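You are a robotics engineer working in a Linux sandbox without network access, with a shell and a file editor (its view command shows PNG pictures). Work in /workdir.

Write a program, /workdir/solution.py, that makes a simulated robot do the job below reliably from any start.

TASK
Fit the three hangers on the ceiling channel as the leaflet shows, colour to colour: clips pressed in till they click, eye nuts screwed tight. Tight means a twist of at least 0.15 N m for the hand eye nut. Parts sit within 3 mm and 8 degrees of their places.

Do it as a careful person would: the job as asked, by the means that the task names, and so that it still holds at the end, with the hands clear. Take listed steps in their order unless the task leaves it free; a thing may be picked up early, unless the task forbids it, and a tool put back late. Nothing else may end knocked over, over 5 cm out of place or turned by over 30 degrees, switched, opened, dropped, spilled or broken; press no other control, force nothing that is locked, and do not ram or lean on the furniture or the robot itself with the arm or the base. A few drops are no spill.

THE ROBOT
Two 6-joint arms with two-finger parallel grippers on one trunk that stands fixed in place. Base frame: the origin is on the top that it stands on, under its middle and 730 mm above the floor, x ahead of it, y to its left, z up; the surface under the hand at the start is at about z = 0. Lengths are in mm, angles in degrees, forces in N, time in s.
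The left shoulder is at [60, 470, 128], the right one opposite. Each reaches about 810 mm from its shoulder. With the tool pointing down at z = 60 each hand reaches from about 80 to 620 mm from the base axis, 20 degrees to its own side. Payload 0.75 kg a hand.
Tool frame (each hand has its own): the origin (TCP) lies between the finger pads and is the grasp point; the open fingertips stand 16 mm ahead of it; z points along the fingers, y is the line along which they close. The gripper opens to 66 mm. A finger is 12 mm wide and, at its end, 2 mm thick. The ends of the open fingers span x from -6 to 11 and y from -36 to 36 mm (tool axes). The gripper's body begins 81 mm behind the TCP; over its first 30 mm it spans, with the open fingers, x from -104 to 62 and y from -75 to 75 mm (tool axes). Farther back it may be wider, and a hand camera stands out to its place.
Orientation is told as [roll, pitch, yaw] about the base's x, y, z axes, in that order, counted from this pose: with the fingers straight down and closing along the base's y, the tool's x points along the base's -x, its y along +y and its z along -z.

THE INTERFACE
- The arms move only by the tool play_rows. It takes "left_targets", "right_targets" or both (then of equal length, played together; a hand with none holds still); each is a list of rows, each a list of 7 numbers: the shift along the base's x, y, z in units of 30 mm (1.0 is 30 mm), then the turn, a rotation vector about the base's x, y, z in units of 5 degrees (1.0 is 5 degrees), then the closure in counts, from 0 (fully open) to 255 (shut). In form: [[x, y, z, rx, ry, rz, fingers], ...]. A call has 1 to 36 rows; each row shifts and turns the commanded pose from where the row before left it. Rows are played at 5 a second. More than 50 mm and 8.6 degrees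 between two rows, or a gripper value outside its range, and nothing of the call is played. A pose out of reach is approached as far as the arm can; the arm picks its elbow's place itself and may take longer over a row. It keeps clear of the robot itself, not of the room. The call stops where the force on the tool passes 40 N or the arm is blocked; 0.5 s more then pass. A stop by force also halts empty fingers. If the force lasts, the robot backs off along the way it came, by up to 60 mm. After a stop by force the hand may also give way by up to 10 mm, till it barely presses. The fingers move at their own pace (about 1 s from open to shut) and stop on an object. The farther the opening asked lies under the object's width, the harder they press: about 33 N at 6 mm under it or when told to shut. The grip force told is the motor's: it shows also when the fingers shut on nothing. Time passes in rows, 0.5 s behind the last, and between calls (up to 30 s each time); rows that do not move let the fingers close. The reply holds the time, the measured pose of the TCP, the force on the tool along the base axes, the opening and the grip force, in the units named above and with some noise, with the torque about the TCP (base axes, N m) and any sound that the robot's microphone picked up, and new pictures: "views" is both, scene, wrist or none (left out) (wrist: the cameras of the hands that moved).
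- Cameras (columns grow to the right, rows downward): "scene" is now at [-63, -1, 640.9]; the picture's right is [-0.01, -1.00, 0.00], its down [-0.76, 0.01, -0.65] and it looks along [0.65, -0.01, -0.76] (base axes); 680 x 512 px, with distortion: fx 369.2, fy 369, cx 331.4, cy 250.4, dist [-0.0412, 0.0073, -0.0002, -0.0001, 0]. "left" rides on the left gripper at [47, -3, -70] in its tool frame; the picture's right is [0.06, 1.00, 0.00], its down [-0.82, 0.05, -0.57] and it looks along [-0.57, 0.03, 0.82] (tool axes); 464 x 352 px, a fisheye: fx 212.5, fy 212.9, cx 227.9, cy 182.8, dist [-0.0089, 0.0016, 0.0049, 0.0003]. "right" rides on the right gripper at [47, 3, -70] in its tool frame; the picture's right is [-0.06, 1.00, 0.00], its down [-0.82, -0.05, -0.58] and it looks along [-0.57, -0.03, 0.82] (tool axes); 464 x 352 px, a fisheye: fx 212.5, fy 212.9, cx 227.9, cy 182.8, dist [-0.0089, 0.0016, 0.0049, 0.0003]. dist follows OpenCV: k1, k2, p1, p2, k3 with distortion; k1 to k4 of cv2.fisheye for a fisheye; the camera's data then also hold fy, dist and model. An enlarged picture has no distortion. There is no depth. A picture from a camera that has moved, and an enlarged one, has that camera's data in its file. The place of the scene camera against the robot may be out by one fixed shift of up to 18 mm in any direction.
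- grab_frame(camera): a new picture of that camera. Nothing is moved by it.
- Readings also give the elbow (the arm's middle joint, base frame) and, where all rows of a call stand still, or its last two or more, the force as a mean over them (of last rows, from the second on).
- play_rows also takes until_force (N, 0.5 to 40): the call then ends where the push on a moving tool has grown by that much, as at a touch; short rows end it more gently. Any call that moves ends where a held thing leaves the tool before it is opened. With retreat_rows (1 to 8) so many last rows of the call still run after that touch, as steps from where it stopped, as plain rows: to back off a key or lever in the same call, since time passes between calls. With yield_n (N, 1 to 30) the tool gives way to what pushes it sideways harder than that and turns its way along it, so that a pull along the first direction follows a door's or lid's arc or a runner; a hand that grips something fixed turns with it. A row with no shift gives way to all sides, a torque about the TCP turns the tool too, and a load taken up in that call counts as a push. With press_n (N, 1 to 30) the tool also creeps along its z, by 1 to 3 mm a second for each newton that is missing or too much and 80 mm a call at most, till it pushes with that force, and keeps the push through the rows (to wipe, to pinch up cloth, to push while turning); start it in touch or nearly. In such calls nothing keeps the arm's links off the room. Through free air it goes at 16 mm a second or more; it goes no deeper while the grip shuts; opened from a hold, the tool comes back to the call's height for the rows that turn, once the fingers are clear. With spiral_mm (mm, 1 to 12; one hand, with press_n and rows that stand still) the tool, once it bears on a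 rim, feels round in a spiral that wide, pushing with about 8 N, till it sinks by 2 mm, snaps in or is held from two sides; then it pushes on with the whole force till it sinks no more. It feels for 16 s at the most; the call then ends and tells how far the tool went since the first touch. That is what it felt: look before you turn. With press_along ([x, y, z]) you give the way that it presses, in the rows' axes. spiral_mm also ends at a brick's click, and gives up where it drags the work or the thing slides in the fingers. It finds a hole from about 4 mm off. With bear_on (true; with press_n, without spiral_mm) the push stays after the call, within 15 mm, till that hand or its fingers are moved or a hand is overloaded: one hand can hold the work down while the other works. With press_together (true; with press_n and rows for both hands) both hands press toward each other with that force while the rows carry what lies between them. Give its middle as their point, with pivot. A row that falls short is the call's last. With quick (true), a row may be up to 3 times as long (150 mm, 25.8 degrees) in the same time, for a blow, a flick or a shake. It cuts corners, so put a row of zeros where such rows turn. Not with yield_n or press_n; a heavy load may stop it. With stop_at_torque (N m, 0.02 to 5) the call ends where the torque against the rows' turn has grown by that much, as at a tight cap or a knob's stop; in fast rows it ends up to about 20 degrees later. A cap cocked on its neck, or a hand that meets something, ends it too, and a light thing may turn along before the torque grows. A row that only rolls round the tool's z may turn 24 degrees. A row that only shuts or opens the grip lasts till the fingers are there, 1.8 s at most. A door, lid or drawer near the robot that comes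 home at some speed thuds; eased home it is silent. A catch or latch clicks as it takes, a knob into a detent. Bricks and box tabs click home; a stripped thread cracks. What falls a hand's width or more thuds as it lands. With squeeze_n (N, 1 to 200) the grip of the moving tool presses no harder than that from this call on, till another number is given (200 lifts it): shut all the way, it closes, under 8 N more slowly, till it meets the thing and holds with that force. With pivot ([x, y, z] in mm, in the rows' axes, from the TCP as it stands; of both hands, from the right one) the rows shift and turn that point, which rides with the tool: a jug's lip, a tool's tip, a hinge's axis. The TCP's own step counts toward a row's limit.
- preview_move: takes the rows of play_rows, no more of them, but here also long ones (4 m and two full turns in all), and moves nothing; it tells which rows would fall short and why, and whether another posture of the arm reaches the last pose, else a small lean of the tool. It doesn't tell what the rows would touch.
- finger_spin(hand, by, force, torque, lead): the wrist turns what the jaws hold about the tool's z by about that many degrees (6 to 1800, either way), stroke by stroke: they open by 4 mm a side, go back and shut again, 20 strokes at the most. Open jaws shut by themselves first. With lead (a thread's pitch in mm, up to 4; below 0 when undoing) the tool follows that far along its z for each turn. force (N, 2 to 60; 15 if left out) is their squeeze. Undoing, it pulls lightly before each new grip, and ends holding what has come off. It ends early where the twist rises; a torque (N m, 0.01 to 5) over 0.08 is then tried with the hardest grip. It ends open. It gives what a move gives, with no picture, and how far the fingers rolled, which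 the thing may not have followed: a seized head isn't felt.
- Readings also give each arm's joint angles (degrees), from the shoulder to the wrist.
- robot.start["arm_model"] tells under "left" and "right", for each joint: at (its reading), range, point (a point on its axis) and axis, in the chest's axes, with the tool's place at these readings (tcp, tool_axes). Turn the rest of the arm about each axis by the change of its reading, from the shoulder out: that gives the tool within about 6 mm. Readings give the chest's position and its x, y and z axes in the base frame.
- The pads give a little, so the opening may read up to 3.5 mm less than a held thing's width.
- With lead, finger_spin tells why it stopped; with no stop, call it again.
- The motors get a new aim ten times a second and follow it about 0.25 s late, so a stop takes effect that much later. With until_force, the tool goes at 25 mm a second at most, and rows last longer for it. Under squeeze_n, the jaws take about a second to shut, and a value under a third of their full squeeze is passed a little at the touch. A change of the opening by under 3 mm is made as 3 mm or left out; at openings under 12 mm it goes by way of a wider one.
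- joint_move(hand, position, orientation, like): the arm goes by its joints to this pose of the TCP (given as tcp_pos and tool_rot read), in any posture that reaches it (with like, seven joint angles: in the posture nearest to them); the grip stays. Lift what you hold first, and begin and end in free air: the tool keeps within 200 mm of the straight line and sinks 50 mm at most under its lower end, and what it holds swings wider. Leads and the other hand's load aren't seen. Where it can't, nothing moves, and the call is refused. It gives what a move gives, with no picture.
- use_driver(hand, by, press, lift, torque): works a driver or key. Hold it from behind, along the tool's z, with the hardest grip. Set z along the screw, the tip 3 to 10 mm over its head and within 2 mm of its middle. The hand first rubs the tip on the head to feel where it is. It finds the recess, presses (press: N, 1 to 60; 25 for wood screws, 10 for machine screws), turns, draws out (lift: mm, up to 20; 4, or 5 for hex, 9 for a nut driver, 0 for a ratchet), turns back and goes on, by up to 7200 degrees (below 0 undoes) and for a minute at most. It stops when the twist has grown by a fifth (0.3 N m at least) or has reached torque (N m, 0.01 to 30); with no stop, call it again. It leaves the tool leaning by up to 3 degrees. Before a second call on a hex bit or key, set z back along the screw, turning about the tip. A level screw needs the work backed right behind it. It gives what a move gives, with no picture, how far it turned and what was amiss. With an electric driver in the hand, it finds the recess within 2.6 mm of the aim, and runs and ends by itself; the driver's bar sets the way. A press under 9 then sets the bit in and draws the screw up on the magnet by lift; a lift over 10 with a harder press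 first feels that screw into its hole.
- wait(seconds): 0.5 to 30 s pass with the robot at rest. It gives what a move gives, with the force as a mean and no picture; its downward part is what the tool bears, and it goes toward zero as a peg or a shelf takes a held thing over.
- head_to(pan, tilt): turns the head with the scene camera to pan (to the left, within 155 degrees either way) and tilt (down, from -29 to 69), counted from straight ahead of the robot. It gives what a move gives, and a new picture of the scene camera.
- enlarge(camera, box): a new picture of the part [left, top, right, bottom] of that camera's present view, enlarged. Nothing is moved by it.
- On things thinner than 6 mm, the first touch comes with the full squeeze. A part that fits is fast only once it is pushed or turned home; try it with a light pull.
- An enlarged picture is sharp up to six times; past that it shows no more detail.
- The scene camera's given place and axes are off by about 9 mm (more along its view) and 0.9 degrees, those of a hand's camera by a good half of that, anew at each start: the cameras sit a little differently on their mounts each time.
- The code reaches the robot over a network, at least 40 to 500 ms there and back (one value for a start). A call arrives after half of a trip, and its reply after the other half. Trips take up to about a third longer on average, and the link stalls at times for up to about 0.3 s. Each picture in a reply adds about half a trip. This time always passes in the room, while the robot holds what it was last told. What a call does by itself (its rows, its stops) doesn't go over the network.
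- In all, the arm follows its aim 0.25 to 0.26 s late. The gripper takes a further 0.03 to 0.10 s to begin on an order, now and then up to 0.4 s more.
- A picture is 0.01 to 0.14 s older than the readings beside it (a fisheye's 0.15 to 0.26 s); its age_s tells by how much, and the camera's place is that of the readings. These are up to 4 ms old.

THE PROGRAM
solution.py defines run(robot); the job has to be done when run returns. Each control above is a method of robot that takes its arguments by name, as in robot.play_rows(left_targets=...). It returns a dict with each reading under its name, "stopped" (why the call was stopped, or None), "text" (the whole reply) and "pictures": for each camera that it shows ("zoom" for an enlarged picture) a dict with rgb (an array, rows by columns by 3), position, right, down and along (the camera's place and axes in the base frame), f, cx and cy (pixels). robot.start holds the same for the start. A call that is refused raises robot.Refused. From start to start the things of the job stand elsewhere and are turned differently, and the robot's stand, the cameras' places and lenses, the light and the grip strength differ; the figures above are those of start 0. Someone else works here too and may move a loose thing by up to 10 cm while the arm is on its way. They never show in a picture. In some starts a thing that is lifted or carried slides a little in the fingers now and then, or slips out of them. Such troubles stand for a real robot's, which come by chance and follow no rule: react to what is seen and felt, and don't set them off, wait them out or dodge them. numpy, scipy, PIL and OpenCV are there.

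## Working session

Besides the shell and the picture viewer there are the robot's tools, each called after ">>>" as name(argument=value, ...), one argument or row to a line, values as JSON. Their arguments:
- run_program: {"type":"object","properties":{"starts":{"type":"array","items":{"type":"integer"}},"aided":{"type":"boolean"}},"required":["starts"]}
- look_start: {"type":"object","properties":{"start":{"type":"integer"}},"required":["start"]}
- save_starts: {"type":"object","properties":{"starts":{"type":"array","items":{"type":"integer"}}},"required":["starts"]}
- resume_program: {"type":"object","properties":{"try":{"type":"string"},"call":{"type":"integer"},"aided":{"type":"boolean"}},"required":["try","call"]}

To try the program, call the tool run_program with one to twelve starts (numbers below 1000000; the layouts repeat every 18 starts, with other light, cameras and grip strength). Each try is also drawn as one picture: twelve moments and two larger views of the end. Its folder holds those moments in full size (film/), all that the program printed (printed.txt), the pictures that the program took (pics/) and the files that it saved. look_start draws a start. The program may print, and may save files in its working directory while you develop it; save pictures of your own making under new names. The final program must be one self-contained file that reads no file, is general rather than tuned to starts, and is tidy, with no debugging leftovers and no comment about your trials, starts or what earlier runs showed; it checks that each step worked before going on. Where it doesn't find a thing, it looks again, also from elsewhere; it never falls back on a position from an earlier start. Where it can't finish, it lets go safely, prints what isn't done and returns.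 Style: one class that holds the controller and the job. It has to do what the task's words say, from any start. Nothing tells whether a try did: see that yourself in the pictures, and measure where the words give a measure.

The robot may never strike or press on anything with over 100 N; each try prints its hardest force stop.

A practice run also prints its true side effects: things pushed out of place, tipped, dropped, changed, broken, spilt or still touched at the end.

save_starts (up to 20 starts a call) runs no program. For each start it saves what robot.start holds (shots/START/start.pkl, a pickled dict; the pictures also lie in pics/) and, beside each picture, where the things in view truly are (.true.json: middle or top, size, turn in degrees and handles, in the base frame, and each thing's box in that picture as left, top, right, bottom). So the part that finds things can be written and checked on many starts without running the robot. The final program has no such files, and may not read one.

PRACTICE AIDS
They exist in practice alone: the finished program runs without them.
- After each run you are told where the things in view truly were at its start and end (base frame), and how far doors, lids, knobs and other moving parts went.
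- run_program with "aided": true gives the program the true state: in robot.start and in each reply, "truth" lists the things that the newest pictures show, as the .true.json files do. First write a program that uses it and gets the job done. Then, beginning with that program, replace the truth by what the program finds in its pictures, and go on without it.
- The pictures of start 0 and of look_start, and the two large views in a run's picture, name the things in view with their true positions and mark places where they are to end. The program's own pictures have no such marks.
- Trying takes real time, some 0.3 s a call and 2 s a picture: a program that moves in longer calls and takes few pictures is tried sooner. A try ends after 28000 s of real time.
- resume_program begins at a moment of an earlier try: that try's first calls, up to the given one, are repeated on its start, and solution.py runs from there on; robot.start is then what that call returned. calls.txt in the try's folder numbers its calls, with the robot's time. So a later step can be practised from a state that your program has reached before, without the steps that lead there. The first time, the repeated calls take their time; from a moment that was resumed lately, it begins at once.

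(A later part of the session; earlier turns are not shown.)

```bash
cd /workdir && sed -n 1,520p src/e_robot.py
```

```text
# ---------------------------------------------------------------- the controller and the job

SLACK = np.array([0.31, 0.5, 0.43, 0.17, 0.12, 0.28])  # how far a moving joint trails its command
DROOP = np.array([0, 0.15, 0.14, 0.7, 0.6, 0])  # how far a joint hangs under its command, per N m of the arm's weight
COMPLIANCE = 0.21  # how far a joint gives way to a push, per N m
ROW_UNITS = np.array([30, 30, 30, 5, 5, 5])
SIDE = {"left": 1, "right": -1}
HOP = 12.0
FIRST_TURN, LAST_TURN = -160.0, 165.0  # where the last joint begins and ends screwing
TIGHT, VERY_TIGHT = 0.3, 0.5  # N m as read, of which the wrist's own friction is about 0.05
SQUEEZE = {"clip": 200, "damper": 9, "nut": 200}
STAND_OFF, HOVER = 45.0, 40.0  # how far from a part the hand looks at it, and how high a held part waits over its place
PEEK = 40.0  # how far the fingers open for the camera to see between them
# How high the hand may travel, and how far it is then drawn in.
CRUISES = ((0, 0), (68, 0), (92, 0), (125, 20), (170, 60), (230, 100), (280, 180))
# Where the right hand looks at the texture to learn its errors: x, y, z, yaw, and lean about its own x and y.
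LESSONS = ((250, -380, 210, 0, 0, 0), (290, -260, 190, 70, 20, 0), (230, -160, 180, 150, 0, 15),
           (250, -120, 170, 40, -20, -30), (210, -200, 170, -50, -25, 0), (290, -330, 160, -110, 0, -20),
           (330, -300, 160, -10, 30, -35))
# The pan and tilt at which the head looks for the board.
HEAD_POSES = ((-8, 56), (10, 50), (-28, 50), (-8, 66))
# The spans of x and y, in the board's frame, where parts are expected, and those of the rest of the table.
WORK_AREA = ((-280, 215), (-500, 540))
OUTSKIRTS = (((-260, 330), (540, 830)), ((-460, -280), (-300, 500)), ((215, 330), (-480, -240)), ((215, 330), (240, 540)))
# Where the right hand looks for parts that the scene camera does not show: x, y and yaw.
LOOKOUTS = ((290, -420, 0), (270, -230, 20), (230, -100, 50), (300, -250, 130), (330, -400, -70), (200, -200, 170))


def eased(length, pace):
    """The distances after each row of a move that speeds up to pace and slows down again."""
    count = 1
    while True:
        rows = np.arange(count)
        speeds = np.minimum(pace, np.minimum(0.2 * (rows + 1), 0.04 * (count - rows) ** 1.6))
        if speeds.sum() >= length:
            return np.cumsum(speeds) * length / speeds.sum()
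        count += 1


def look_out(kind, goal, grip):
    """The place for a held part from which the hand's camera sees both the part and its goal."""
    return shifted(goal, (ENTRY[kind] + 22) * EZ - 30 * (goal @ inverse(grip))[:3, 0])


def holding(hand, joints):
    """The command that holds the joints at these angles."""
    return joints - DROOP * gravity_torques(hand, joints)


class Setback(Exception):
    """A step did not work out."""


class HangerFitter:
    def __init__(self, robot):
        self.robot, self.reading, self.heard = robot, robot.start, ""
        self.arms = {}
        for hand in HANDS:
            arm = self.arms[hand] = Record(closure=0, errors=np.zeros(21), sightings=[], held=None)
            self.take_reading(hand)
            self.guess_command(hand)
            arm.lens = make_view(robot.start["pictures"][hand])
            arm.mount = inverse(forward(hand, arm.joints)) @ arm.lens.told
        self.scene = make_view(robot.start["pictures"]["scene"])
        self.board = self.chart = None
        self.parts, self.seats, self.cloth, self.working = [], {}, [], None
        self.trying, self.shunned, self.doubted = [], [], []
        self.floor = [obstacle(TABLE, room=0.4)]
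        self.fixtures = [obstacle(CHEST), obstacle(MAST, pose(position=(-60, 0, 0)))] + [
            obstacle(ARM_FOOT, pose(position=SHOULDER[hand] * [1, 1, 0])) for hand in HANDS]

    # ------------------------------------------------------------ readings and moves

    def call(self, name, **arguments):
        try:
            reply = getattr(self.robot, name)(**arguments)
        except self.robot.Refused as refusal:
            raise Setback(f"{name} was refused: {refusal}") from None
        self.heard += reply.get("heard") or ""
        if "right_tcp_pos" in reply:
            self.reading = reply
            for hand in HANDS:
                self.take_reading(hand)
        return reply

    def told_tool(self, hand):
        rotation = Rotation.from_euler("xyz", self.reading[hand + "_tool_rot"], degrees=True).as_matrix()
        return pose(rotation @ DOWN, self.reading[hand + "_tcp_pos"])

    def take_reading(self, hand):
        """Updates the joints, which the tool's pose tells more finely than their own readings."""
        coarse = np.delete(self.reading[hand + "_joint angles"], 2) * ([-1, 1, 1, -1, 1, -1] if hand == "left" else 1)
        fine = backward(hand, self.told_tool(hand))
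        self.arms[hand].joints = fine if fine is not None and np.abs(fine - coarse).max() < 1.5 else coarse

    def guess_command(self, hand):
        """At the start and after a stop the commanded pose is known only roughly."""
        arm = self.arms[hand]
        arm.command, arm.aim, arm.lead, arm.anchored = self.told_tool(hand), arm.joints, 0, False

    def anchor(self, hand):
        """Commands a pose just over the tool's, from which the rows can be counted exactly."""
        arm, command = self.arms[hand], shifted(self.told_tool(hand), 6 * EZ)
        self.guess_command(hand)
        try:
            reply = self.call("joint_move", hand=hand, position=command[:3, 3].tolist(),
                              orientation=self.reading[hand + "_tool_rot"], like=self.reading[hand + "_joint angles"])
        except Setback:
            return
        self.guess_command(hand)
        if not reply["stopped"]:
            arm.command, arm.anchored = command, True

    def tool(self, hand):
        return true_tool(hand, self.arms[hand].errors, self.arms[hand].joints)

    def opening(self, hand):
        return self.reading[hand + "_grip_width"]

    def send(self, hand, aims, **options):
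        """Plays commanded joint angles as rows, in the steps that the robot resolves, and gives the last reply."""
        arm = self.arms[hand]
        for first in range(0, len(aims), 36):
            rows, command = [], arm.command
            for aim in aims[first:first + 36]:
                step = gap(command, forward(hand, aim))
                step = np.r_[step[:3].round(1), step[3:].round(2)]
                rows.append((step / ROW_UNITS).tolist() + [arm.closure])
                command = nudged(command, step)
            reply = self.call("play_rows", **{hand + "_targets": rows}, **options)
            arm.command, arm.aim, arm.lead = command, aim, 0
            if reply["stopped"]:
                self.guess_command(hand)
                self.log("STOPPED", reply["stopped"], reply[hand + "_force"], reply[hand + "_moment"])
                if arm.held and "left the tool" in reply["stopped"]:
                    raise Setback(f"the {arm.held.kind} has slipped")
                if "stop_at_torque" not in options:
                    raise Setback(reply["stopped"])
                break
        return reply

    def follow(self, hand, path, pace=0.8):
        """Eases through joint angles, making up for each joint's droop and for its slack in the way that it goes."""
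        arm = self.arms[hand]
        if np.abs(holding(hand, arm.joints) - arm.aim).max() > 2.5:
            self.send(hand, np.linspace(arm.aim, holding(hand, arm.joints), 9)[1:])
        path = np.vstack([arm.joints, path])
        dense, leads = [path[0]], [np.zeros(6)]
        for a, b in zip(path, path[1:]):
            count = int(np.abs(b - a).max() / 4) + 1
            dense += [a + (b - a) * (i + 1) / count for i in range(count)]
            share = np.clip((b - a) / 0.06, -1, 1)
            leads += [SLACK * share + leads[-1] * (1 - np.abs(share)) * 0.5] * count
        poses = [forward(hand, q) for q in dense]
        steps = np.array([gap(a, b) for a, b in zip(poses, poses[1:])])
        sizes = np.max([norm(steps[:, :3]) / 40, norm(steps[:, 3:]) / 6.5, np.abs(np.diff(dense, axis=0)).max(1) / 12], 0)
        lengths = np.r_[0, np.cumsum(sizes + 1e-6)]
        times = eased(lengths[-1], pace)
        wanted = np.array([np.interp(times, lengths, column) for column in np.transpose(dense)]).T
        aims = [holding(hand, q) + leads[i] for q, i in zip(wanted, np.searchsorted(lengths, times - 1e-9))]
        self.send(hand, aims + aims[-1:])
        arm.lead = leads[-1]
        if norm(gap(self.told_tool(hand), poses[-1])[:3]) > 20:
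            arm.anchored = False
            raise Setback("the arm does not get where it is sent")

    def slopes(self, hand, tip):
        """How a frame that rides on the tool moves for a degree of each joint."""
        arm, at = self.arms[hand], self.tool(hand) @ tip
        return np.array([gap(at, true_tool(hand, arm.errors, arm.joints + 0.1 * e) @ tip) * 10 for e in np.eye(6)]).T

    def remedy(self, hand, tip, step):
        """The change of the joints that makes a small step; the first joint is too coarse for that."""
        weights = np.array([1, 1, 1, 0.6, 0.6, 0.6])
        return np.r_[0, np.linalg.lstsq(self.slopes(hand, tip)[:, 1:] * weights[:, None], step * weights, rcond=None)[0]]

    def hop(self, hand, joints, tip):
        """Rises a little and comes down to joint angles with the joints sliding, so that friction acts alike each time."""
        slopes, rise = self.slopes(hand, tip) * np.c_[[1, 1, 1, 1.5, 1.5, 1.5]], np.array([0.0, -1, -1, 0, 0, 0])
        level = np.delete(slopes, 2, 0)
        rise[3:5] = -np.linalg.lstsq(level[:, 3:5], level @ rise, rcond=None)[0]
        rise *= HOP / (slopes @ rise)[2]
        sweep = np.where(np.abs(rise) < 0.6, [0, 0, 0, 0.6, 0.6, 0] * np.where(rise < 0, -1, 1), 0)
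        lead = SLACK * np.sign(rise + sweep)
        left = joints - self.arms[hand].joints
        end = holding(hand, joints) + np.where(lead, 0, SLACK * np.sign(left) * (np.abs(left) > 0.15))
        top = end + rise + sweep + lead
        down = [end - lead + share * rise + max(2 * share - 1, 0) * sweep for share in np.linspace(5 / 6, 0, 6)]
        self.send(hand, [(self.arms[hand].aim + top) / 2, top, top] + down + down[-1:])
        self.arms[hand].lead = -lead

    def settle(self, hand, goal, tip=np.eye(4), within=1.0, height=1.2, tries=5):
        """Hops till a frame that rides on the tool lands within so many mm of a pose; gives the joint angles to ask for."""
        arm, joints = self.arms[hand], self.joints_at(hand, goal @ inverse(tip))
        for count in range(tries):
            if abs(joints[0] - arm.joints[0]) < 0.3:
                joints = joints + self.remedy(hand, tip, self.slopes(hand, tip)[:, 0] * (joints[0] - arm.joints[0]))
                joints[0] = arm.joints[0]
            self.hop(hand, joints, tip)
            error, bearing = gap(self.tool(hand) @ tip, goal), self.reading[hand + "_force"][2]
            self.log("  hop", error, self.reading[hand + "_force"])
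            if bearing > 4.5 and error[2] < 0.3:
                goal, error[2] = shifted(goal, (0.3 - error[2]) * EZ), 0.15 * bearing
            joints = joints + self.remedy(hand, tip, error) / (1 + 0.4 * min(count, 2))
            joints[0] = arm.joints[0]
            if norm(error[:2]) < within and abs(error[2]) < height:
                break
        return joints

    def joints_at(self, hand, tool):
        joints = joints_for(hand, self.arms[hand].errors, tool)
        if joints is None:
            raise Setback("a place is out of reach")
        return joints

    def line(self, hand, goal, pace=0.4):
        """Moves the tool straight to a true pose."""
        start = self.tool(hand)
        step = gap(start, goal)
        count = int(max(norm(step[:3]) / 15, norm(step[3:]) / 6)) + 1
        path = [self.joints_at(hand, nudged(start, step * (i + 1) / count)) for i in range(count)]
        self.follow(hand, path, pace)

    def grip(self, hand, opening, **options):
        arm = self.arms[hand]
        if np.any(arm.lead):
            self.send(hand, [arm.aim - arm.lead])
        arm.closure = int(round(255 * (1 - np.clip(opening / FULL_OPENING, 0, 1))))
        for _ in range(4):
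            reply = self.send(hand, [arm.aim] * 2, **options)
            if opening or reply[hand + "_grasp_force"] > 4:
                break

    # ------------------------------------------------------------ planning

    def things(self, but=None):
        loose = [obstacle(SHAPES[part.kind], part.place) for part in self.parts if part is not but]
        return self.cloth + self.fixtures + loose

    def moving_points(self, hand, joints):
        """The points of an arm and of what it holds, and the room that they need."""
        arm = self.arms[hand]
        points, needs = arm_points(hand, joints + arm.errors[3:9], self.opening(hand))
        points = points + arm.errors[:3]
        if arm.held:
            load = carry(true_tool(hand, arm.errors, joints) @ arm.held.grip, corners_of(SHAPES[arm.held.kind]))
            points, needs = np.vstack([points, load]), np.r_[needs, np.zeros(len(load))]
        return points, needs

    def travel(self, hand, goal):
        """Moves the tool to a pose on the lowest way that keeps well clear of everything; a load is carried low."""
        arm = self.arms[hand]
        if not arm.anchored:
            self.anchor(hand)
        start, end = arm.joints, self.joints_at(hand, goal)
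        things = self.floor + self.things(but=arm.held)
        far = norm(gap(self.tool(hand), goal)[:3]) > 90 or np.abs(end - start).max() > 60

        def between(a, b, spacing):
            return np.linspace(a, b, int(np.abs(b - a) @ [1, 1, 1, 0.4, 0.4, 0.25] / spacing) + 2)

        def room(*path):
            return min(clearance(things, *self.moving_points(hand, q))
                       for a, b in zip(path, path[1:]) for q in between(a, b, 2.5))

        middle = between(start, end, 10)
        lows = np.array([self.moving_points(hand, q)[0][:, 2].min() for q in middle])
        ends, ways = [min(room(q, q), 20) - 2 for q in (start, end)], []
        for height, pull in CRUISES[far * (2 - bool(arm.held)):]:
            lifts = np.maximum(np.linspace(lows[0], lows[-1], len(lows)), height) - lows
            path = [raised(hand, q, lift, pull) for q, lift in zip(middle, lifts)]
            spare = min(room(start, path[0]) - ends[0], room(path[-1], end) - ends[1], room(*path) - (18 if far else min(ends)))
            fall = 0.15 * max(height - 92, 0) * bool(arm.held)
            ways.append((spare > -14, min(spare, 0) - fall, path + [end]))
            if spare >= 0:
                break
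        free, _, path = max(ways, key=lambda way: way[:2])
        self.log("  travel", hand, len(ways), [round(w[1], 1) for w in ways], np.round(ends, 1), end, bool(arm.held))
        if not free:
            raise Setback("there is no free way")
        self.follow(hand, path)

    def ranked(self, choices, things, keep=0.004, sink=0.0, worst=np.inf):
< truncated lines 286-288 >
...""
        waiting, good = [], []
        for choice in choices:
            arm = self.arms[choice.hand]
            choice.tool = choice.place @ choice.hold.tool
            choice.joints = joints_for(choice.hand, arm.errors, choice.tool)
            if joint_margin(choice.joints) > 1:
                near = min(foot_room(choice.hand, tool) for tool in (choice.tool, backed(choice.tool, STAND_OFF)))
                choice.cost += choice.hold.cost + 0.15 * max(20 - joint_margin(choice.joints), 0) + 0.25 * max(15 - near, 0)
                choice.cost += 1.5 * sum(failed.hand == choice.hand and np.abs(failed.joints - choice.joints).max() < 10
                                         for failed in self.shunned)
                choice.effort = keep * np.abs(choice.joints - arm.joints).sum()
                waiting += [choice] * bool(choice.cost < worst)

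        def total(each):
            return each.cost + each.effort

        waiting.sort(key=total, reverse=True)
        while waiting or good:
            good.sort(key=total, reverse=True)
            if good and (not waiting or total(good[-1]) <= total(waiting[-1])):
                yield good.pop()
                continue
            choice = waiting.pop()
            room = self.room_for(choice, things, sink)
            choice.cost += 0.8 * max(5 - room, 0)
            if room > -1.5 and choice.cost < worst:
                good.append(choice)

    def room_for(self, choice, things, sink):
        hand, errors, least = choice.hand, self.arms[choice.hand].errors, np.inf
        for back, up in ((0, 0), (12, 0), (27, 0), (STAND_OFF, 0), (0, HOVER)):
            tool, opening = shifted(backed(choice.tool, back), up * EZ), choice.hold.opening or PEEK * (back == STAND_OFF)
            joints = joints_for(hand, errors, tool)
            if joint_margin(joints) < 1 or np.abs(joints - choice.joints).max() > 45:
                return -np.inf
            points, needs = arm_points(hand, joints + errors[3:9], opening)
            points = points + (tool - forward(hand, joints + errors[3:9]))[:3, 3]
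            if least < -1.5 or clearance(self.floor, points - sink * EZ, needs, 1) < 0:
                return -np.inf
            least = min(least, clearance(things, points, needs, 6))
        return least

    def fitted(self, colour):
        return [part for kind in SHAPES for part in self.parts if (part.kind, part.on) == (kind, colour)]

    def loose(self, kind, colour):
        return [part for part in self.parts if part.kind == kind and part.colour in (colour, None) and not part.on]

    def target(self, kind, colour):
        """Where a part is to end on the hanger of a colour."""
        below = self.fitted(colour)
        return (below[0].place if below else self.seats[colour]) @ pose(position=STACK[kind] * EZ)

    def reaches_down(self, hand, point):
        tool = pointing_down(point, heading(point - SHOULDER[hand]))
        return joint_margin(joints_for(hand, self.arms[hand].errors, tool)) > 6

    def free_spots(self, part, things, hand, target, takers):
        """Flat, free spots, each with its cost, where a hand may leave a part on its way to a target for one of the takers."""
        origin, up, spots = centre_of(part), (GRIP_HEIGHT[part.kind] + STAND_OFF) * EZ, []
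        for spot in carry(self.board, grid(np.arange(-238, 110, 28), np.arange(-385, 386, 35), 0)).reshape(-1, 3):
            spot[2] = ground(self.board, spot)
            stretch, way = norm(spot - SHOULDER[hand]), norm(spot - origin)
            if stretch > 680 or way < 40 or abs(beyond_board(self.board, spot)) <= 32:
                continue
            reach = min((norm(spot - SHOULDER[h]) for h in takers if self.reaches_down(h, spot + up)), default=None)
            if reach and clearance(things, spot[None] + 12 * EZ, most=35) > 34:
                strain = max(reach - 500, 0) / 60 + max(stretch - 600, 0) / 60
                spots.append(((way + norm(spot - target)) / 150 + strain + cramp(things, spot), spot))
        return sorted(spots, key=lambda each: each[0])[:24]

    def goals(self, kind, colour, hand, grasp):
        """The ways in which a part may be turned on its hanger when a hand holds it so."""
        target, errors = self.target(kind, colour), self.arms[hand].errors
        joints = joints_for(hand, errors, target @ grasp.tool)
        if joints is None:
            return []
        yaws = {"clip": (0, 180), "damper": range(0, 360, 30), "nut": (joints[5] - FIRST_TURN,)}[kind]
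        goals = [target @ pose(turn(EZ, yaw)) for yaw in yaws]
        looks = [joints_for(hand, errors, look_out(kind, goal, inverse(grasp.tool)) @ grasp.tool) for goal in goals]
        return [(0.1 * max(20 - joint_margin(q), 0), goal) for goal, q in zip(goals, looks) if joint_margin(q) > 3]

    def plan_among(self, things, part, colour, keep, worst, stage_count=3):
        """How to take a part, and where to: to its hanger, or else stood up on a free spot, or else laid on one."""
        sink = np.clip(clearance(self.floor, carry(part.place, corners_of(SHAPES[part.kind]))) + 0.4, -4, 2)

        def stages():
            yield fitting_holds(part), None
            target = self.target(part.kind, colour)[:3, 3]
            hands = [h for h in HANDS if self.reaches_down(h, target + (GRIP_HEIGHT[part.kind] + STAND_OFF) * EZ)]
            spots, holds = {h: self.free_spots(part, things, h, target, hands) for h in HANDS}, moving_holds(part)
            for rotation, usable in ((np.eye(3), list(filter(stands_up, holds))), (part.place[:3, :3], holds)):
                yield usable, {h: places_on(part.kind, rotation, spots[h]) for h in HANDS}

        for stage, (holds, places) in enumerate(islice(stages(), stage_count)):
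            picks = [Record(hand=hand, hold=grasp, place=part.place, cost=0) for hand in HANDS for grasp in holds]
            for pick in islice(self.ranked(picks, things, keep, sink, worst), 12 if stage else 40):
                ends = places[pick.hand] if stage else self.goals(part.kind, colour, pick.hand, pick.hold)
                drops = [Record(hand=pick.hand, hold=pick.hold, place=place, cost=cost) for cost, place in ends]
                for drop in islice(self.ranked(drops, things), 30):
                    if stage < 2 or self.plan_among(things, Record(kind=part.kind, place=drop.place), colour, 0, worst, 2):
                        self.log("plan", part.kind, colour, "stage", stage, pick.hand, "%.1f %.1f" % (pick.cost, drop.cost), pick.joints.round(), drop.joints.round(), drop.place[:3, 3].round(), "w", pick.hold.width)
                        self.trying = [pick, drop]
                        return Record(hand=pick.hand, hold=pick.hold, tool=pick.tool, goal=drop.place,
                                      action="move" if stage else "fit")
        return None

    def shove_ways(self, part, things):
        """The level ways in which a part can be pushed into the open, each with its cost."""
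        corners, middle = carry(part.place, corners_of(SHAPES[part.kind])), centre_of(part)
        on_table = corners[:, 2].min() < BOARD_TOP - 7
        in_channel = distance_to(TROUGH, carry(inverse(self.board), corners)).min() < 0

        def straying(point):
            return np.maximum(np.abs(carry(inverse(self.board), point)[:2] - (-65, 0)) - (175, 385), 0).sum()

        for way in (np.array([EY, -EY]) if in_channel else circle(8)) @ self.board[:3, :3].T:
            spot = middle + SHOVE * way
            spot[2], beyond = ground(self.board, spot), beyond_board(self.board, spot)
            at_the_edge = beyond < beyond_board(self.board, middle) - 5 if on_table else beyond > -10
            if at_the_edge or straying(spot) > straying(middle) + 5:
                continue
            rooms = [clearance(things, corners + length * way, most=3) for length in np.linspace(0, SHOVE, 15)]
            if min(rooms) > rooms[0] - 2:
                yield cramp(things, spot) + (0.15 if on_table else 0.03) * max(50 - abs(beyond), 0) + 0.05 * straying(spot), way

    def plan_shove(self, things, part, keep):
        """How to push a part out of a tight place with the shut fingertips."""
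        tips = [hold(spin, lean, lean / 12, 16, 0, 0, flip, lean / 25)
                for spin in range(0, 360, 30) for lean, flip in ((0, 0), (25, 0), (25, 180))]
        starts = [Record(hand=hand, hold=tip, place=pose(position=start), cost=cost + risk, step=length * way)
                  for cost, way in self.shove_ways(part, things) for start, length, risk in finger_paths(part, way)
                  if ground(self.board, np.linspace(start, start + length * way, 5), 6).max() < start[2]
                  and clearance(things, start[None]) > 0 for hand in HANDS for tip in tips]
        for start in self.ranked(starts, things + [obstacle(SHAPES[part.kind], part.place, 1)], keep):
            further = [Record(hand=start.hand, hold=start.hold, place=shifted(start.place, share * start.step), cost=0)
                       for share in (0.5, 1)]
            if len(list(self.ranked(further, things))) == len(further):
                self.log("plan", part.kind, None, "shove", 3, start.hand, "%.1f" % start.cost, start.joints.round(), start.step.round(), start.place[:3, 3].round())
                self.trying = [start]
                return Record(hand=start.hand, hold=start.hold, tool=start.tool, goal=further[-1].tool, action="shove")
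        return None

    def plan(self, part, colour, under_way=False):
        """A plan with an easy grasp, else with a fair one, else a shove, and at the last any that may brush the cloth."""
        things, keep = self.things(but=part), 0.1 if under_way else 0.004
        return (self.plan_among(things, part, colour, keep, 8.5 if under_way else 6.5)
                or self.plan_among(things, part, colour, keep, 11.5 if under_way else 10)
                or self.plan_shove(things, part, keep)
                or self.plan_among(things[len(self.cloth):], part, colour, keep, np.inf)
                or self.plan_shove(things[len(self.cloth):], part, keep))

    # ------------------------------------------------------------ looking

    def enlarge(self, camera, box):
        return make_view(self.call("enlarge", camera=camera, box=[int(x) for x in box])["pictures"]["zoom"])

    def scene_tiles(self, region, zoom):
        """Enlarged pictures of the scene camera that together show the points of a region."""
        pixels = np.clip(project(self.scene, region), 0, self.scene.size)
        size, low, high = self.scene.size / zoom, pixels.min(0), pixels.max(0)
        counts = np.maximum(np.ceil((high - low - size) / (0.88 * size)), 0).astype(int) + 1
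        corners = [np.linspace(a, b - s, n) if n > 1 else [(a + b - s) / 2]
                   for a, b, s, n in zip(low, high, size, counts)]
        views = []
        for corner in grid(*corners, 0).reshape(-1, 3)[:, :2]:
            corner = np.clip(corner, 0, self.scene.size - size)
            if (np.abs(pixels - corner - size / 2) <= size / 2).all(1).any():
                views.append(self.enlarge("scene", np.r_[corner, corner + size]))
                views[-1].pose = self.scene.pose
        return views

    def scene_views(self, board, area=WORK_AREA):
        region = carry(board, grid(np.linspace(*area[0], 9), np.linspace(*area[1], 15), 0)).reshape(-1, 3)
        return self.scene_tiles(region, 1000 / self.scene.focal[0])

    def board_fits(self):
        """Poses of the board whose outline fits well, each with the corrected views; the head turns to find more."""
        for least, (pan, tilt) in product((0.87, 0.75), HEAD_POSES):
            self.scene = make_view(self.call("head_to", pan=pan, tilt=tilt)["pictures"]["scene"])
            for board in find_boards(self.scene):
                views = self.scene_views(board)
                share = camera_from_board(views, board)
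                self.log("board", pan, tilt, board[:3, 3], "%.2f" % share)
                if share > least:
                    yield board, views

    def survey(self):
        """Finds the board and the marks, corrects the scene camera by the board and maps the texture on and round it."""
        for board, views in self.board_fits():
            self.seats = find_seats(views, board)
            if len(self.seats) == len(COLOURS):
                break
        else:
            raise Setback("the channel with its three marks is not to be seen")
        self.log("survey", [carry(inverse(board), x[:3, 3])[1].round() for x in self.seats.values()])
        self.scene.pose, self.board, self.chart = views[0].pose, board, make_map(views, board)
        self.floor.append(obstacle(BOARD, board, 0.4))
        self.fixtures += [obstacle(CHANNEL, board), obstacle(PEGS, board, 1.5),
                          obstacle(LEAFLET, find_leaflet(self.scene, board), 4)]

    def screens(self, parts):
        """The known things that are not to be taken for a loose part in a picture."""
        feet = [([rod(105, 0, 150)], pose(position=SHOULDER[hand] * [1, 1, 0]), None) for hand in HANDS]
        marks = [(SEAT[:1], seat, colour) for colour, seat in self.seats.items()]
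        known = [(SHAPES[part.kind], part.place, part.colour) for part in parts]
        return [(CHANNEL, self.board, None), (FAR_EDGE, self.board, None)] + feet + marks + known

    def missing(self, parts):
        wanted = [(kind, None if kind == "nut" else colour) for kind in SHAPES for colour in COLOURS]
        for part in parts:
            wanted.remove((part.kind, part.colour))
        return wanted

    def look_for_parts(self, views, reach):
        """Adds the missing parts that views show up to a reach beyond the board. Grey in the cloth is seldom a nut."""
        found = find_parts(views, self.board, self.missing(self.parts), self.screens(self.parts), self.doubted, reach)
        self.parts += [part for part in found if part.fit > 0.45 or clearance(self.cloth, centre_of(part)[None]) > 0]

    def scan(self, views):
        """Finds the loose parts and the cloth anew. A part that does not show is taken to be hidden where it was."""
        before, self.parts = self.parts, [part for part in self.parts if part.on]
        self.cloth = [obstacle(shape, self.board, 0) for shape in find_cloth(views, self.board)]
        self.look_for_parts(views, 220)
        for part in before:
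            if (part.kind, part.colour) in self.missing(self.parts) and all(
                    norm(centre_of(part) - centre_of(other)) > 25 for other in self.parts):
                self.parts.append(part)
        self.log("scan", *["%s %s %s %d %.2f%s;" % (p.kind, p.colour, centre_of(p).round()[:2], tilt_of(p.place), p.fit, " OLD" * any(p is q for q in before)) for p in self.parts if not p.on])

    def other_views(self):
        """Views of the rest of the table by the scene camera, and then of the place of work by the hands' cameras."""
```

```bash
cd /workdir && sed -n 520,1042p src/e_robot.py
```

```text
        """Views of the rest of the table by the scene camera, and then of the place of work by the hands' cameras."""
        for area in OUTSKIRTS:
            yield self.scene_views(self.board, area)
        for hand, (x, y, yaw) in product(HANDS, LOOKOUTS):
            self.use(hand)
            self.grip(hand, FULL_OPENING)
            self.travel(hand, pointing_down((x, -SIDE[hand] * y, 215), -SIDE[hand] * yaw))
            self.sight(hand)
            width = self.arms[hand].lens.size[0]
            yield [self.hand_view(hand, (left, 0, left + 240, 240)) for left in (width / 2 - 200, width / 2 - 40)]

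    def search(self, kind, colour):
        """Looks for a missing part farther off, and from elsewhere."""
        others = self.other_views()
        while not self.loose(kind, colour) and (views := next(others, None)):
            self.look_for_parts(views, 440)
            self.log("search", len(views), self.missing(self.parts), view=views[0])

    def camera(self, hand):
        arm = self.arms[hand]
        return self.tool(hand) @ true_mount(arm.mount, arm.errors)

    def hand_view(self, hand, box=None):
        if box is None:
            view = make_view(self.call("grab_frame", camera=hand)["pictures"][hand])
        else:
            view = self.enlarge(hand, box)
        view.pose = self.camera(hand)
        view.hidden = finger_mask(view, self.tool(hand), self.opening(hand))
        return view

    def sight(self, hand):
        """Finds the hand camera's true pose from the texture, and learns the arm's errors from it."""
        arm, view = self.arms[hand], self.hand_view(hand)
        expected = view.pose  #DEV
        spread = locate_camera(self.chart, view, lost=len(arm.sightings) < 4)
        if spread is not None:
            weight = np.linalg.cholesky(np.linalg.inv(spread + SIGHTING_NOISE)).T
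            arm.sightings.append(Record(joints=arm.joints, torques=gravity_torques(hand, arm.joints),
                                        camera=view.pose, weight=weight))
            arm.errors = fit_errors(hand, arm.mount, arm.sightings, arm.errors)
            self.log("sight", hand, gap(expected, view.pose), gap(self.camera(hand), view.pose))
        view.pose = self.camera(hand)
        return spread is not None

    def close_view(self, hand, points, margin=8.0):
        """An enlarged picture of the hand camera that shows points and so many mm round them."""
        lens = self.arms[hand].lens
        lens.pose = self.camera(hand)
        pixels = project(lens, points)
        low, high = pixels.min(0), pixels.max(0)
        half = (high - low).max() / 2 + margin * lens.focal[0] / norm(points - lens.pose[:3, 3]).min()
        half = np.clip(half, 40, 130)
        middle = np.clip((low + high) / 2, half, lens.size - half)
        return self.hand_view(hand, np.r_[middle - half, middle + half])

    def forget(self, part):
        self.parts = [other for other in self.parts if other is not part]

    def doubt(self, part):
        self.forget(part)
        self.doubted.append(centre_of(part))

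    def inspect(self, hand, part):
        """Finds a part's place anew from near by."""
        self.sight(hand)
        view = self.close_view(hand, carry(part.place, corners_of(SHAPES[part.kind])), 18)
        others = self.screens([other for other in self.parts if other is not part])
        found = best_part([view] + part.views, close_up([view], centre_of(part)), part.kind, part.colour, self.board,
                          others, True, part.place)
        self.log("inspect", part.kind, centre_of(found) - centre_of(part), "tilt %.1f fit %.2f" % (tilt_of(found.place), found.fit), view=view, shapes=[(SHAPES[part.kind], found.place)])
        if found.fit < 0.36:
            self.doubt(part)
            raise Setback(f"the {part.kind} is no longer where it was seen")
        part.place = found.place

    def measure_grip(self, hand):
        """Finds how the held part sits between the fingers."""
        part, tool = self.arms[hand].held, self.tool(hand)
        shape = SHAPES[part.kind]
        view = self.close_view(hand, carry(tool @ part.grip, corners_of(shape)), 10)
        view.pose = inverse(tool) @ view.pose
        grip, share = find_grip(shape, part.colour, part.grip, view)
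        self.log("grip", part.kind, gap(part.grip, grip), "%.2f" % share, view=view, shapes=[(shape, grip)], prior=part.grip, kind=part.kind, colour=part.colour)
        if share < 0.45:
            raise Setback(f"the {part.kind} does not show between the fingers as it should")
        part.grip = grip

    def measure_hanger(self, hand, colour, count):
        """The place of a hanger with so many parts, or of its seat if there are none; None if it does not show so."""
        shape, place = (hanger_shape(count), self.fitted(colour)[0].place) if count else (SEAT, self.seats[colour])
        view = self.close_view(hand, carry(place, corners_of(shape if count else shape[:1])), 8 if count else 16)
        held = [(SHAPES[part.kind], self.tool(hand) @ part.grip) for part in [self.arms[hand].held] if part]
        spread = np.array([3, 3, 1 if count else 0.15, 0.2, 0.2, 1])
        found, share = fit_edges(shape, place, [view], spread, (3, 2, 1.2, 0.8, 0.5), held)
        self.log("hanger", count, gap(place, found), round(share, 2), view=view, shapes=[(shape, found)], count=count, prior=place, held=held)
        return found if share > 0.45 else None

    # ------------------------------------------------------------ handling

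    def park(self, hand):
        self.travel(hand, pointing_down((270, 540 * SIDE[hand], 280)))

    def learn(self, hand):
        """Looks at the texture from several poses, which tells where the hand truly is."""
        mirror = np.array([1, -SIDE[hand], 1])
        for x, y, z, yaw, roll, pitch in LESSONS:
            yaw, roll = yaw * mirror[1], roll * mirror[1]
            self.travel(hand, pose(turn(EZ, yaw) @ turn((roll, pitch, 0)) @ DOWN, mirror * (x, y, z)))
            self.sight(hand)
        if len(self.arms[hand].sightings) < 4:
            raise Setback(f"the {hand} hand's camera does not find its place")

    def use(self, hand):
        """Makes a hand the working one, with the other out of its way."""
        if self.working != hand:
            if self.working:
                self.park(self.working)
            self.working = hand
            if len(self.arms[hand].sightings) < 4:
                self.learn(hand)

    def approach(self, part, colour, plan):
        """Brings a hand before a part, and gives the plan that still holds when it has looked from there."""
        for _ in range(4):
            if plan is None:
                raise Setback(f"a {part.kind} lies where no hand can take it")
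            hand, ready = plan.hand, backed(plan.tool, STAND_OFF)
            self.use(hand)
            self.grip(hand, plan.hold.opening or PEEK)
            self.travel(hand, ready)
            self.inspect(hand, part)
            plan = self.plan(part, colour, under_way=True)
            if plan and plan.hand == hand:
                step = gap(ready, backed(plan.tool, STAND_OFF))
                if norm(step[:3]) < 14 and norm(step[3:]) < 14:
                    return plan
        raise Setback(f"the {part.kind} does not show in one place")

    def reach_in(self, hand, tool, grasp):
        self.grip(hand, grasp.opening)
        self.line(hand, backed(tool, 30))
        self.line(hand, backed(tool, 5), 0.3)
        self.settle(hand, tool)

    def shove(self, plan):
        self.reach_in(plan.hand, plan.tool, plan.hold)
        self.line(plan.hand, plan.goal, 0.15)
        self.log("shoved", gap(self.tool(plan.hand), plan.goal), self.reading[plan.hand + "_force"])
        self.line(plan.hand, backed(plan.goal, STAND_OFF), 0.3)
        self.shunned += self.trying
        self.look_again()

    def close_on(self, hand, part, tool, grasp):
        """Closes the fingers on a part from the tool's pose before it."""
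        self.reach_in(hand, tool, grasp)
        self.grip(hand, 0, squeeze_n=SQUEEZE[part.kind])
        self.log("closed", self.opening(hand), self.reading[hand + "_grasp_force"], gap(self.tool(hand), tool))
        part.hold, part.grip = grasp, inverse(grasp.tool)
        part.grip[[0, 2], 3] += carry(inverse(self.tool(hand)), tool[:3, 3])[[0, 2]]
        if not self.holds(hand, part):
            self.release(hand, part)
            raise Setback(f"the fingers did not close on the {part.kind} as they should")

    def holds(self, hand, part):
        return -4.5 < self.opening(hand) - part.hold.width < 2.5

    def pick(self, part, plan):
        self.close_on(plan.hand, part, plan.tool, plan.hold)
        self.arms[plan.hand].held = part
        self.line(plan.hand, shifted(self.tool(plan.hand), HOVER * EZ))
        self.check_hold(plan.hand)

    def check_hold(self, hand):
        part = self.arms[hand].held
        if not self.holds(hand, part):
            raise Setback(f"the {part.kind} has slipped")

    def bring(self, hand, place):
        """Carries the held part to a place in the air, and measures how it is held there."""
        part = self.arms[hand].held
        self.travel(hand, place @ inverse(part.grip))
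        self.check_hold(hand)
        self.sight(hand)
        self.measure_grip(hand)

    def height_over(self, hand, goal):
        return (self.tool(hand) @ self.arms[hand].held.grip)[2, 3] - goal[2, 3]

    def press(self, hand, force):
        """Strains the joints so that the tool bears straight down with about that force."""
        arm = self.arms[hand]
        links, change = link_poses(hand, arm.joints), (self.reading[hand + "_force"] - force * EZ) * [0.5, 0.5, 1]
        torques = [np.cross(links[-1][:3, 3] - link[:3, 3], change) @ link[:3, :3] @ axis / 1000
                   for link, axis in zip(links, AXES)]
        self.send(hand, np.linspace(arm.aim, arm.aim + COMPLIANCE * np.array(torques), 3)[1:])
        self.log("  press", force, self.tool(hand)[:3, 3], self.reading[hand + "_force"], self.reading.get("heard") or "")

    def meets(self, hand, force, within):
        """Whether the tool, pushed down with a light force, is held within so many mm."""
        start = self.tool(hand)[2, 3]
        for count in range(8):
            before = self.tool(hand)[2, 3]
            self.press(hand, force)
            height, borne = self.tool(hand)[2, 3], self.reading[hand + "_force"][2] / force
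            if abs(height - start) > within:
                break
            if abs(height - before) < 0.6 and borne > 0.7:
                return True
            if abs(height - start) < 3 and borne < 0.4 and count > 2:
                self.arms[hand].anchored = False
                raise Setback("the arm does not go down")
        return False

    def spin(self, hand, to, rate, **options):
        """Turns the tool about its own z, till the last joint reads so many degrees."""
        aim = self.arms[hand].aim
        angles = np.linspace(aim[5], to, int(abs(to - aim[5]) / rate) + 2)[1:]
        return self.send(hand, [np.r_[aim[:5], angle] for angle in angles], **options)

    def release(self, hand, part):
        self.arms[hand].held = None
        self.grip(hand, part.hold.opening)
        self.line(hand, backed(self.tool(hand), STAND_OFF), 0.3)

    def set_down(self, hand, place, above=3.0):
        """Lowers the held part from over a place till it bears on the ground, and lets go."""
        part = self.arms[hand].held
        self.line(hand, shifted(place, above * EZ) @ inverse(part.grip), 0.3)
        if not any(self.meets(hand, 5, above + 10) for _ in range(3)):
            raise Setback(f"the {part.kind} does not come to bear on the ground")
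        self.press(hand, 0)
        part.place, part.views = self.tool(hand) @ part.grip, []
        self.log("set down", gap(place, part.place))
        self.release(hand, part)

    def put_away(self, hand):
        """Sets the held part down, upright if it can be, on a free spot near by. After a slip it may hang much lower."""
        part = self.arms[hand].held
        firm, above = (True, 18) if self.holds(hand, part) else (False, 38)
        at, things = self.tool(hand) @ part.grip, self.things(but=part)
        grasp = Record(tool=inverse(part.grip), opening=part.hold.opening, cost=0)
        spots = self.free_spots(Record(kind=part.kind, place=at), things, hand, at[:3, 3], [hand])
        for rotation in (np.eye(3), at[:3, :3])[not (firm and stands_up(grasp)):]:
            drops = [Record(hand=hand, hold=grasp, place=place, cost=cost)
                     for cost, place in places_on(part.kind, rotation, spots)]
            for drop in islice(self.ranked(drops, things, 0.03), 1):
                self.trying = [drop]
                self.travel(hand, shifted(drop.tool, (above + 22) * EZ))
                return self.set_down(hand, drop.place, above)
        raise Setback(f"there is no free spot for the {part.kind}")

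    # ------------------------------------------------------------ fitting

    def aim(self, hand, goal, colour):
        """Measures the held part and its hanger from beside it, and brings it over its place; gives that place."""
        part, below = self.arms[hand].held, self.fitted(colour)
        self.bring(hand, look_out(part.kind, goal, part.grip))
        axis = part.grip[:3, 2]
        off_axis = norm(np.cross(part.grip[:3, 3] + GRIP_HEIGHT[part.kind] * axis, axis))
        if angle_between(axis, -EZ) > (4 if part.kind == "nut" else 8) or off_axis > (3 if part.kind == "nut" else 6):
            raise Setback(f"the {part.kind} sits askew in the fingers")
        found = self.measure_hanger(hand, colour, len(below))
        if found is None:
            raise Setback(f"the {colour} hanger does not look as it should")
        goal = found @ inverse(below[0].place if below else self.seats[colour]) @ goal
        self.line(hand, shifted(goal, (ENTRY[part.kind] + HOP) * EZ) @ inverse(part.grip))
        return goal

    def entries(self, hand, goal, colour):
        """Sets the held part on its hanger again and again, feeling round; gives its place whenever it goes in."""
        part = self.arms[hand].held
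        entry = ENTRY[part.kind]
        for radius in (1.0, 2.0):
            place = self.aim(hand, goal, colour)
            joints = self.settle(hand, shifted(place, (entry + 4) * EZ), part.grip, 0.8, 2, 4)
            for offset in np.vstack([np.zeros((2, 3)), radius * circle(4) @ goal[:3, :3].T]):
                self.hop(hand, joints + self.remedy(hand, part.grip, np.r_[offset - 6 * EZ, 0, 0, 0]), part.grip)
                miss = gap(self.tool(hand) @ part.grip, shifted(place, offset))
                self.log("  attempt", offset, miss, self.reading[hand + "_force"])
                joints = joints + 0.4 * self.remedy(hand, part.grip, miss * [1, 1, 0, 0, 0, 0])
                self.meets(hand, 5, self.height_over(hand, place) - entry + 5)
                self.log("  height", round(self.height_over(hand, place) - entry, 1))
                if self.height_over(hand, place) < entry - 2.7:
                    yield shifted(place, offset)
                    self.line(hand, shifted(place, (entry + 4) * EZ) @ inverse(part.grip), 0.2)
                    self.line(hand, shifted(place, (entry + 6) * EZ) @ inverse(part.grip))
                else:
                    self.press(hand, 0)
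            self.line(hand, shifted(self.tool(hand), 20 * EZ))
        raise Setback(f"the {part.kind} does not go on")

    def fit_clip(self, hand, goal, colour):
        """Presses the held clip into the channel till it clicks, and then a little harder."""
        part, self.heard = self.arms[hand].held, ""
        for place in self.entries(hand, goal, colour):
            self.line(hand, shifted(place, 2 * EZ) @ inverse(part.grip), 0.2)
            self.log("down", gap(place, self.tool(hand) @ part.grip))
            for force in (8, 14, 18, 22, 25, 28, 31, 33):
                self.press(hand, force)
                if "snap" in self.heard or "click" in self.heard:
                    part.on, part.place = colour, shifted(place, self.height_over(hand, place) * EZ)
                    self.log("clicked", force, gap(place, self.tool(hand) @ part.grip))
                    self.press(hand, min(force + 3, 33))
                    self.press(hand, 0)
                    return self.release(hand, part)
            self.press(hand, 0)

    def fit_damper(self, hand, goal, colour):
        """Slides the held damper down the stud into the clip's cup."""
        part = self.arms[hand].held
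        place = next(self.entries(hand, goal, colour))
        for height in (22, 15, 8, 1):
            self.line(hand, shifted(place, height * EZ) @ inverse(part.grip), 0.2)
            self.log("down", gap(place, self.tool(hand) @ part.grip), self.reading[hand + "_force"])
            if self.reading[hand + "_force"][2] > 9:
                break
        self.meets(hand, 5, 8)
        self.press(hand, 0)
        part.place = place
        self.release(hand, part)
        for pushes_left in (2, 1, 0):
            if self.measure_hanger(hand, colour, 2) is not None:
                part.on = colour
                return
            if pushes_left:
                self.push_damper(hand, place @ part.hold.tool)
        self.forget(part)
        raise Setback("the damper is not in its cup")

    def push_damper(self, hand, tool):
        """Pushes a damper down with the fingertips, one on each side of the stud."""
        self.line(hand, backed(tool, 62))
        self.grip(hand, 14)
        for height in range(54, 11, -6):
            self.line(hand, backed(tool, height), 0.2)
            if self.reading[hand + "_force"][2] > 12:
                break
        self.line(hand, backed(tool, 62))
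        self.grip(hand, 50)

    def fit_nut(self, hand, goal, colour):
        """Sets the held nut on the stud and screws it tight. It is not pulled at, which would lift the channel."""
        part = self.arms[hand].held
        part.place = next(self.entries(hand, goal, colour))
        part.on, part.tight, self.arms[hand].held = colour, False, None
        self.tighten(hand, part)

    def tighten(self, hand, part):
        """Screws the nut between the fingers on by half turns, and then in short steps till it is tight."""
        arm, bears, width, twist = self.arms[hand], False, self.opening(hand), 0.0
        for _ in range(50):
            if arm.joints[5] > LAST_TURN - 8:
                self.press(hand, 0)
                self.grip(hand, 46)
                self.spin(hand, arm.joints[5] - 180, 20)
                over = pointing_down(part.place[:3, 3] + 68 * EZ, heading(-self.tool(hand)[:3, 0]))
                self.settle(hand, over, within=1.5, height=2, tries=3)
                self.grip(hand, 0)
                if not self.holds(hand, part):
                    break
                self.press(hand, 3)
            if bears:
                self.spin(hand, arm.aim[5] + 6, 3)
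            stopped = not bears and self.spin(hand, LAST_TURN, 12, stop_at_torque=0.15)["stopped"]
            before, twist, prised = twist, self.reading[hand + "_moment"][2], self.opening(hand) - width
            part.place = pose(turn(EZ, heading(self.tool(hand)[:3, 0])), part.place[:3, 3])
            self.log("twist", round(arm.joints[5]), twist, self.opening(hand), gap(part.place, self.tool(hand))[:3], self.reading[hand + "_force"])
            if bears and twist > TIGHT and (prised > 2.2 or before > TIGHT and (prised > 1.3 or twist > VERY_TIGHT)):
                part.tight = True
                self.log("tight", hand=hand)
                self.spin(hand, arm.aim[5] - 3, 3)
                break
            bears = bears or bool(stopped) or twist > 0.14
        self.press(hand, 0)
        self.release(hand, part)
        part.tight = part.tight and self.measure_nut(hand, part)
        if not part.tight:
            raise Setback("the nut is not tight on its stud yet")

    def measure_nut(self, hand, part):
        """Whether a nut stands on its stud; finds anew how it is turned."""
        view = self.close_view(hand, carry(part.place, corners_of(SHAPES["nut"])), 10)
        spread, reaches = np.array([2, 2, 2, 0.5, 0.5, 5]), (3, 2, 1.2, 0.8, 0.5)
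        fits = [fit_edges(SHAPES["nut"], part.place @ pose(turn(EZ, yaw)), [view], spread, reaches)
                for yaw in range(-75, 91, 15)]
        found, share = max(fits, key=lambda fit: fit[1])
        self.log("nut", gap(part.place, found), round(share, 2), np.round([f[1] for f in fits], 2), view=view, shapes=[(SHAPES["nut"], found)], prior=part.place)
        part.place = pose(turn(EZ, heading(found[:3, 0])), part.place[:3, 3])
        return share > 0.36

    def retighten(self, part):
        """Looks at a nut that was put on its stud, takes hold of it again and screws it tight."""
        for has_looked in (False, True):
            picks = [Record(hand=hand, hold=grasp, place=part.place, cost=0) for hand in HANDS for grasp in fitting_holds(part)]
            pick = next(self.ranked(picks, self.things(but=part)), None)
            if pick is None:
                raise Setback("no hand reaches the nut")
            self.use(pick.hand)
            self.grip(pick.hand, pick.hold.opening)
            self.travel(pick.hand, backed(pick.tool, STAND_OFF))
            self.sight(pick.hand)
            if not has_looked and not self.measure_nut(pick.hand, part):
                self.forget(part)
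                raise Setback("the nut is not on its stud")
        self.close_on(pick.hand, part, pick.tool, pick.hold)
        self.tighten(pick.hand, part)

    # ------------------------------------------------------------ the job

    def note(self, step, setback):
        """Tells of a setback, and makes the poses that led to it less likely to be chosen again."""
        print(f"{step}: {setback}")
        self.shunned, self.trying = self.shunned + self.trying, []

    def is_done(self, kind, colour):
        return any(part.kind == kind and (kind != "nut" or part.tight) for part in self.fitted(colour))

    def choose(self, kind, colour):
        """A loose part for the hanger of a colour, and a plan for it; a shove only if no other part will do."""
        self.search(kind, colour)
        loose, shoves = self.loose(kind, colour), []
        for part in sorted(loose, key=lambda p: (tilt_of(p.place) > 45, norm(centre_of(p) - self.seats[colour][:3, 3]))):
            plan = self.plan(part, colour)
            if plan and plan.action != "shove":
                return part, plan
            shoves += [(part, plan)] * bool(plan)
        if not shoves:
            for part in loose:
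                self.doubt(part)
            raise Setback(f"no {kind} is to be seen where a hand can take it")
        return shoves[0]

    def fit(self, kind, colour):
        """Fits one part, first standing it up or moving it where it can be taken from above."""
        if len(self.fitted(colour)) == len(SHAPES):
            return self.retighten(self.fitted(colour)[-1])
        for _ in range(6):
            part, plan = self.choose(kind, colour)
            plan = self.approach(part, colour, plan)
            if plan.action == "shove":
                self.shove(plan)
                continue
            self.pick(part, plan)
            if plan.action == "fit":
                fitting = {"clip": self.fit_clip, "damper": self.fit_damper, "nut": self.fit_nut}[kind]
                return fitting(plan.hand, plan.goal, colour)
            self.bring(plan.hand, shifted(plan.goal, HOVER * EZ))
            self.set_down(plan.hand, plan.goal)
        raise Setback(f"the {kind} does not come to stand where it can be taken")

    def rise(self, hand):
        self.follow(hand, [raised(hand, self.arms[hand].joints, HOVER, 0)], 0.3)

    def let_go(self, hand):
        """Empties a hand. After a slip the fingers close further, on nothing, on a hanger's stud or on the part again."""
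        arm, part = self.arms[hand], self.arms[hand].held
        if part and not part.on:
            self.grip(hand, 0)
            at_hanger = any(norm(gap(seat, self.tool(hand))[:2]) < 12 for seat in self.seats.values())
            if self.holds(hand, part) or self.opening(hand) > 2.5 and not at_hanger:
                self.rise(hand)
                if self.opening(hand) > 2.5:
                    return self.put_away(hand)
            print(f"the {part.kind} is out of the fingers")
            self.forget(part)
        arm.held = None
        if arm.closure == 255 and self.opening(hand) > 2.5:
            self.grip(hand, self.opening(hand) + 20)

    def withdraw(self):
        """Lets go safely of what the working hand holds, and takes the hand out of the way."""
        hand = self.working
        for _ in range(4 * bool(hand)):
            try:
                self.let_go(hand)
                if self.tool(hand)[2, 3] < 170:
                    self.rise(hand)
                return self.park(hand)
            except Setback as setback:
                self.note("drawing back", setback)
                self.anchor(hand)

    def look_again(self):
        self.withdraw()
        self.scan(self.scene_views(self.board))

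    def fit_all(self, kind):
        """Fits a kind of part on every hanger, first those that lie in the way, coming back to those that gave trouble."""
        def turn_of(colour):
            in_the_way = [part for part in self.loose(kind, colour) if at_channel(self.board, centre_of(part))]
            return tries[colour] - 1.5 * bool(in_the_way)

        tries = dict.fromkeys(COLOURS, 0)
        while left := [colour for colour in COLOURS if tries[colour] < 7 and not self.is_done(kind, colour)]:
            colour = min(left, key=turn_of)
            tries[colour] += 1
            try:
                self.fit(kind, colour)
                self.log("DONE", kind, colour)
            except Setback as setback:
                self.note(f"{colour} {kind}", setback)
                self.log("SETBACK", kind, colour, setback)
                self.look_again()
        if not all(self.is_done(kind, colour) for colour in COLOURS):
            raise Setback(f"not every {kind} could be fitted")

    def run(self):
        try:
            for hand in HANDS:
                self.park(hand)
            self.survey()
            for kind in SHAPES:
                self.look_again()
                self.fit_all(kind)
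        except Setback as setback:
            print(f"stopping: {setback}")
        self.withdraw()
        left = [f"{colour} {kind}" for kind in SHAPES for colour in COLOURS if not self.is_done(kind, colour)]
        print("not done: " + ", ".join(left) if left else "all three hangers are fitted and their nuts are tight")

    def log(self, *a, **k):
        pass
```

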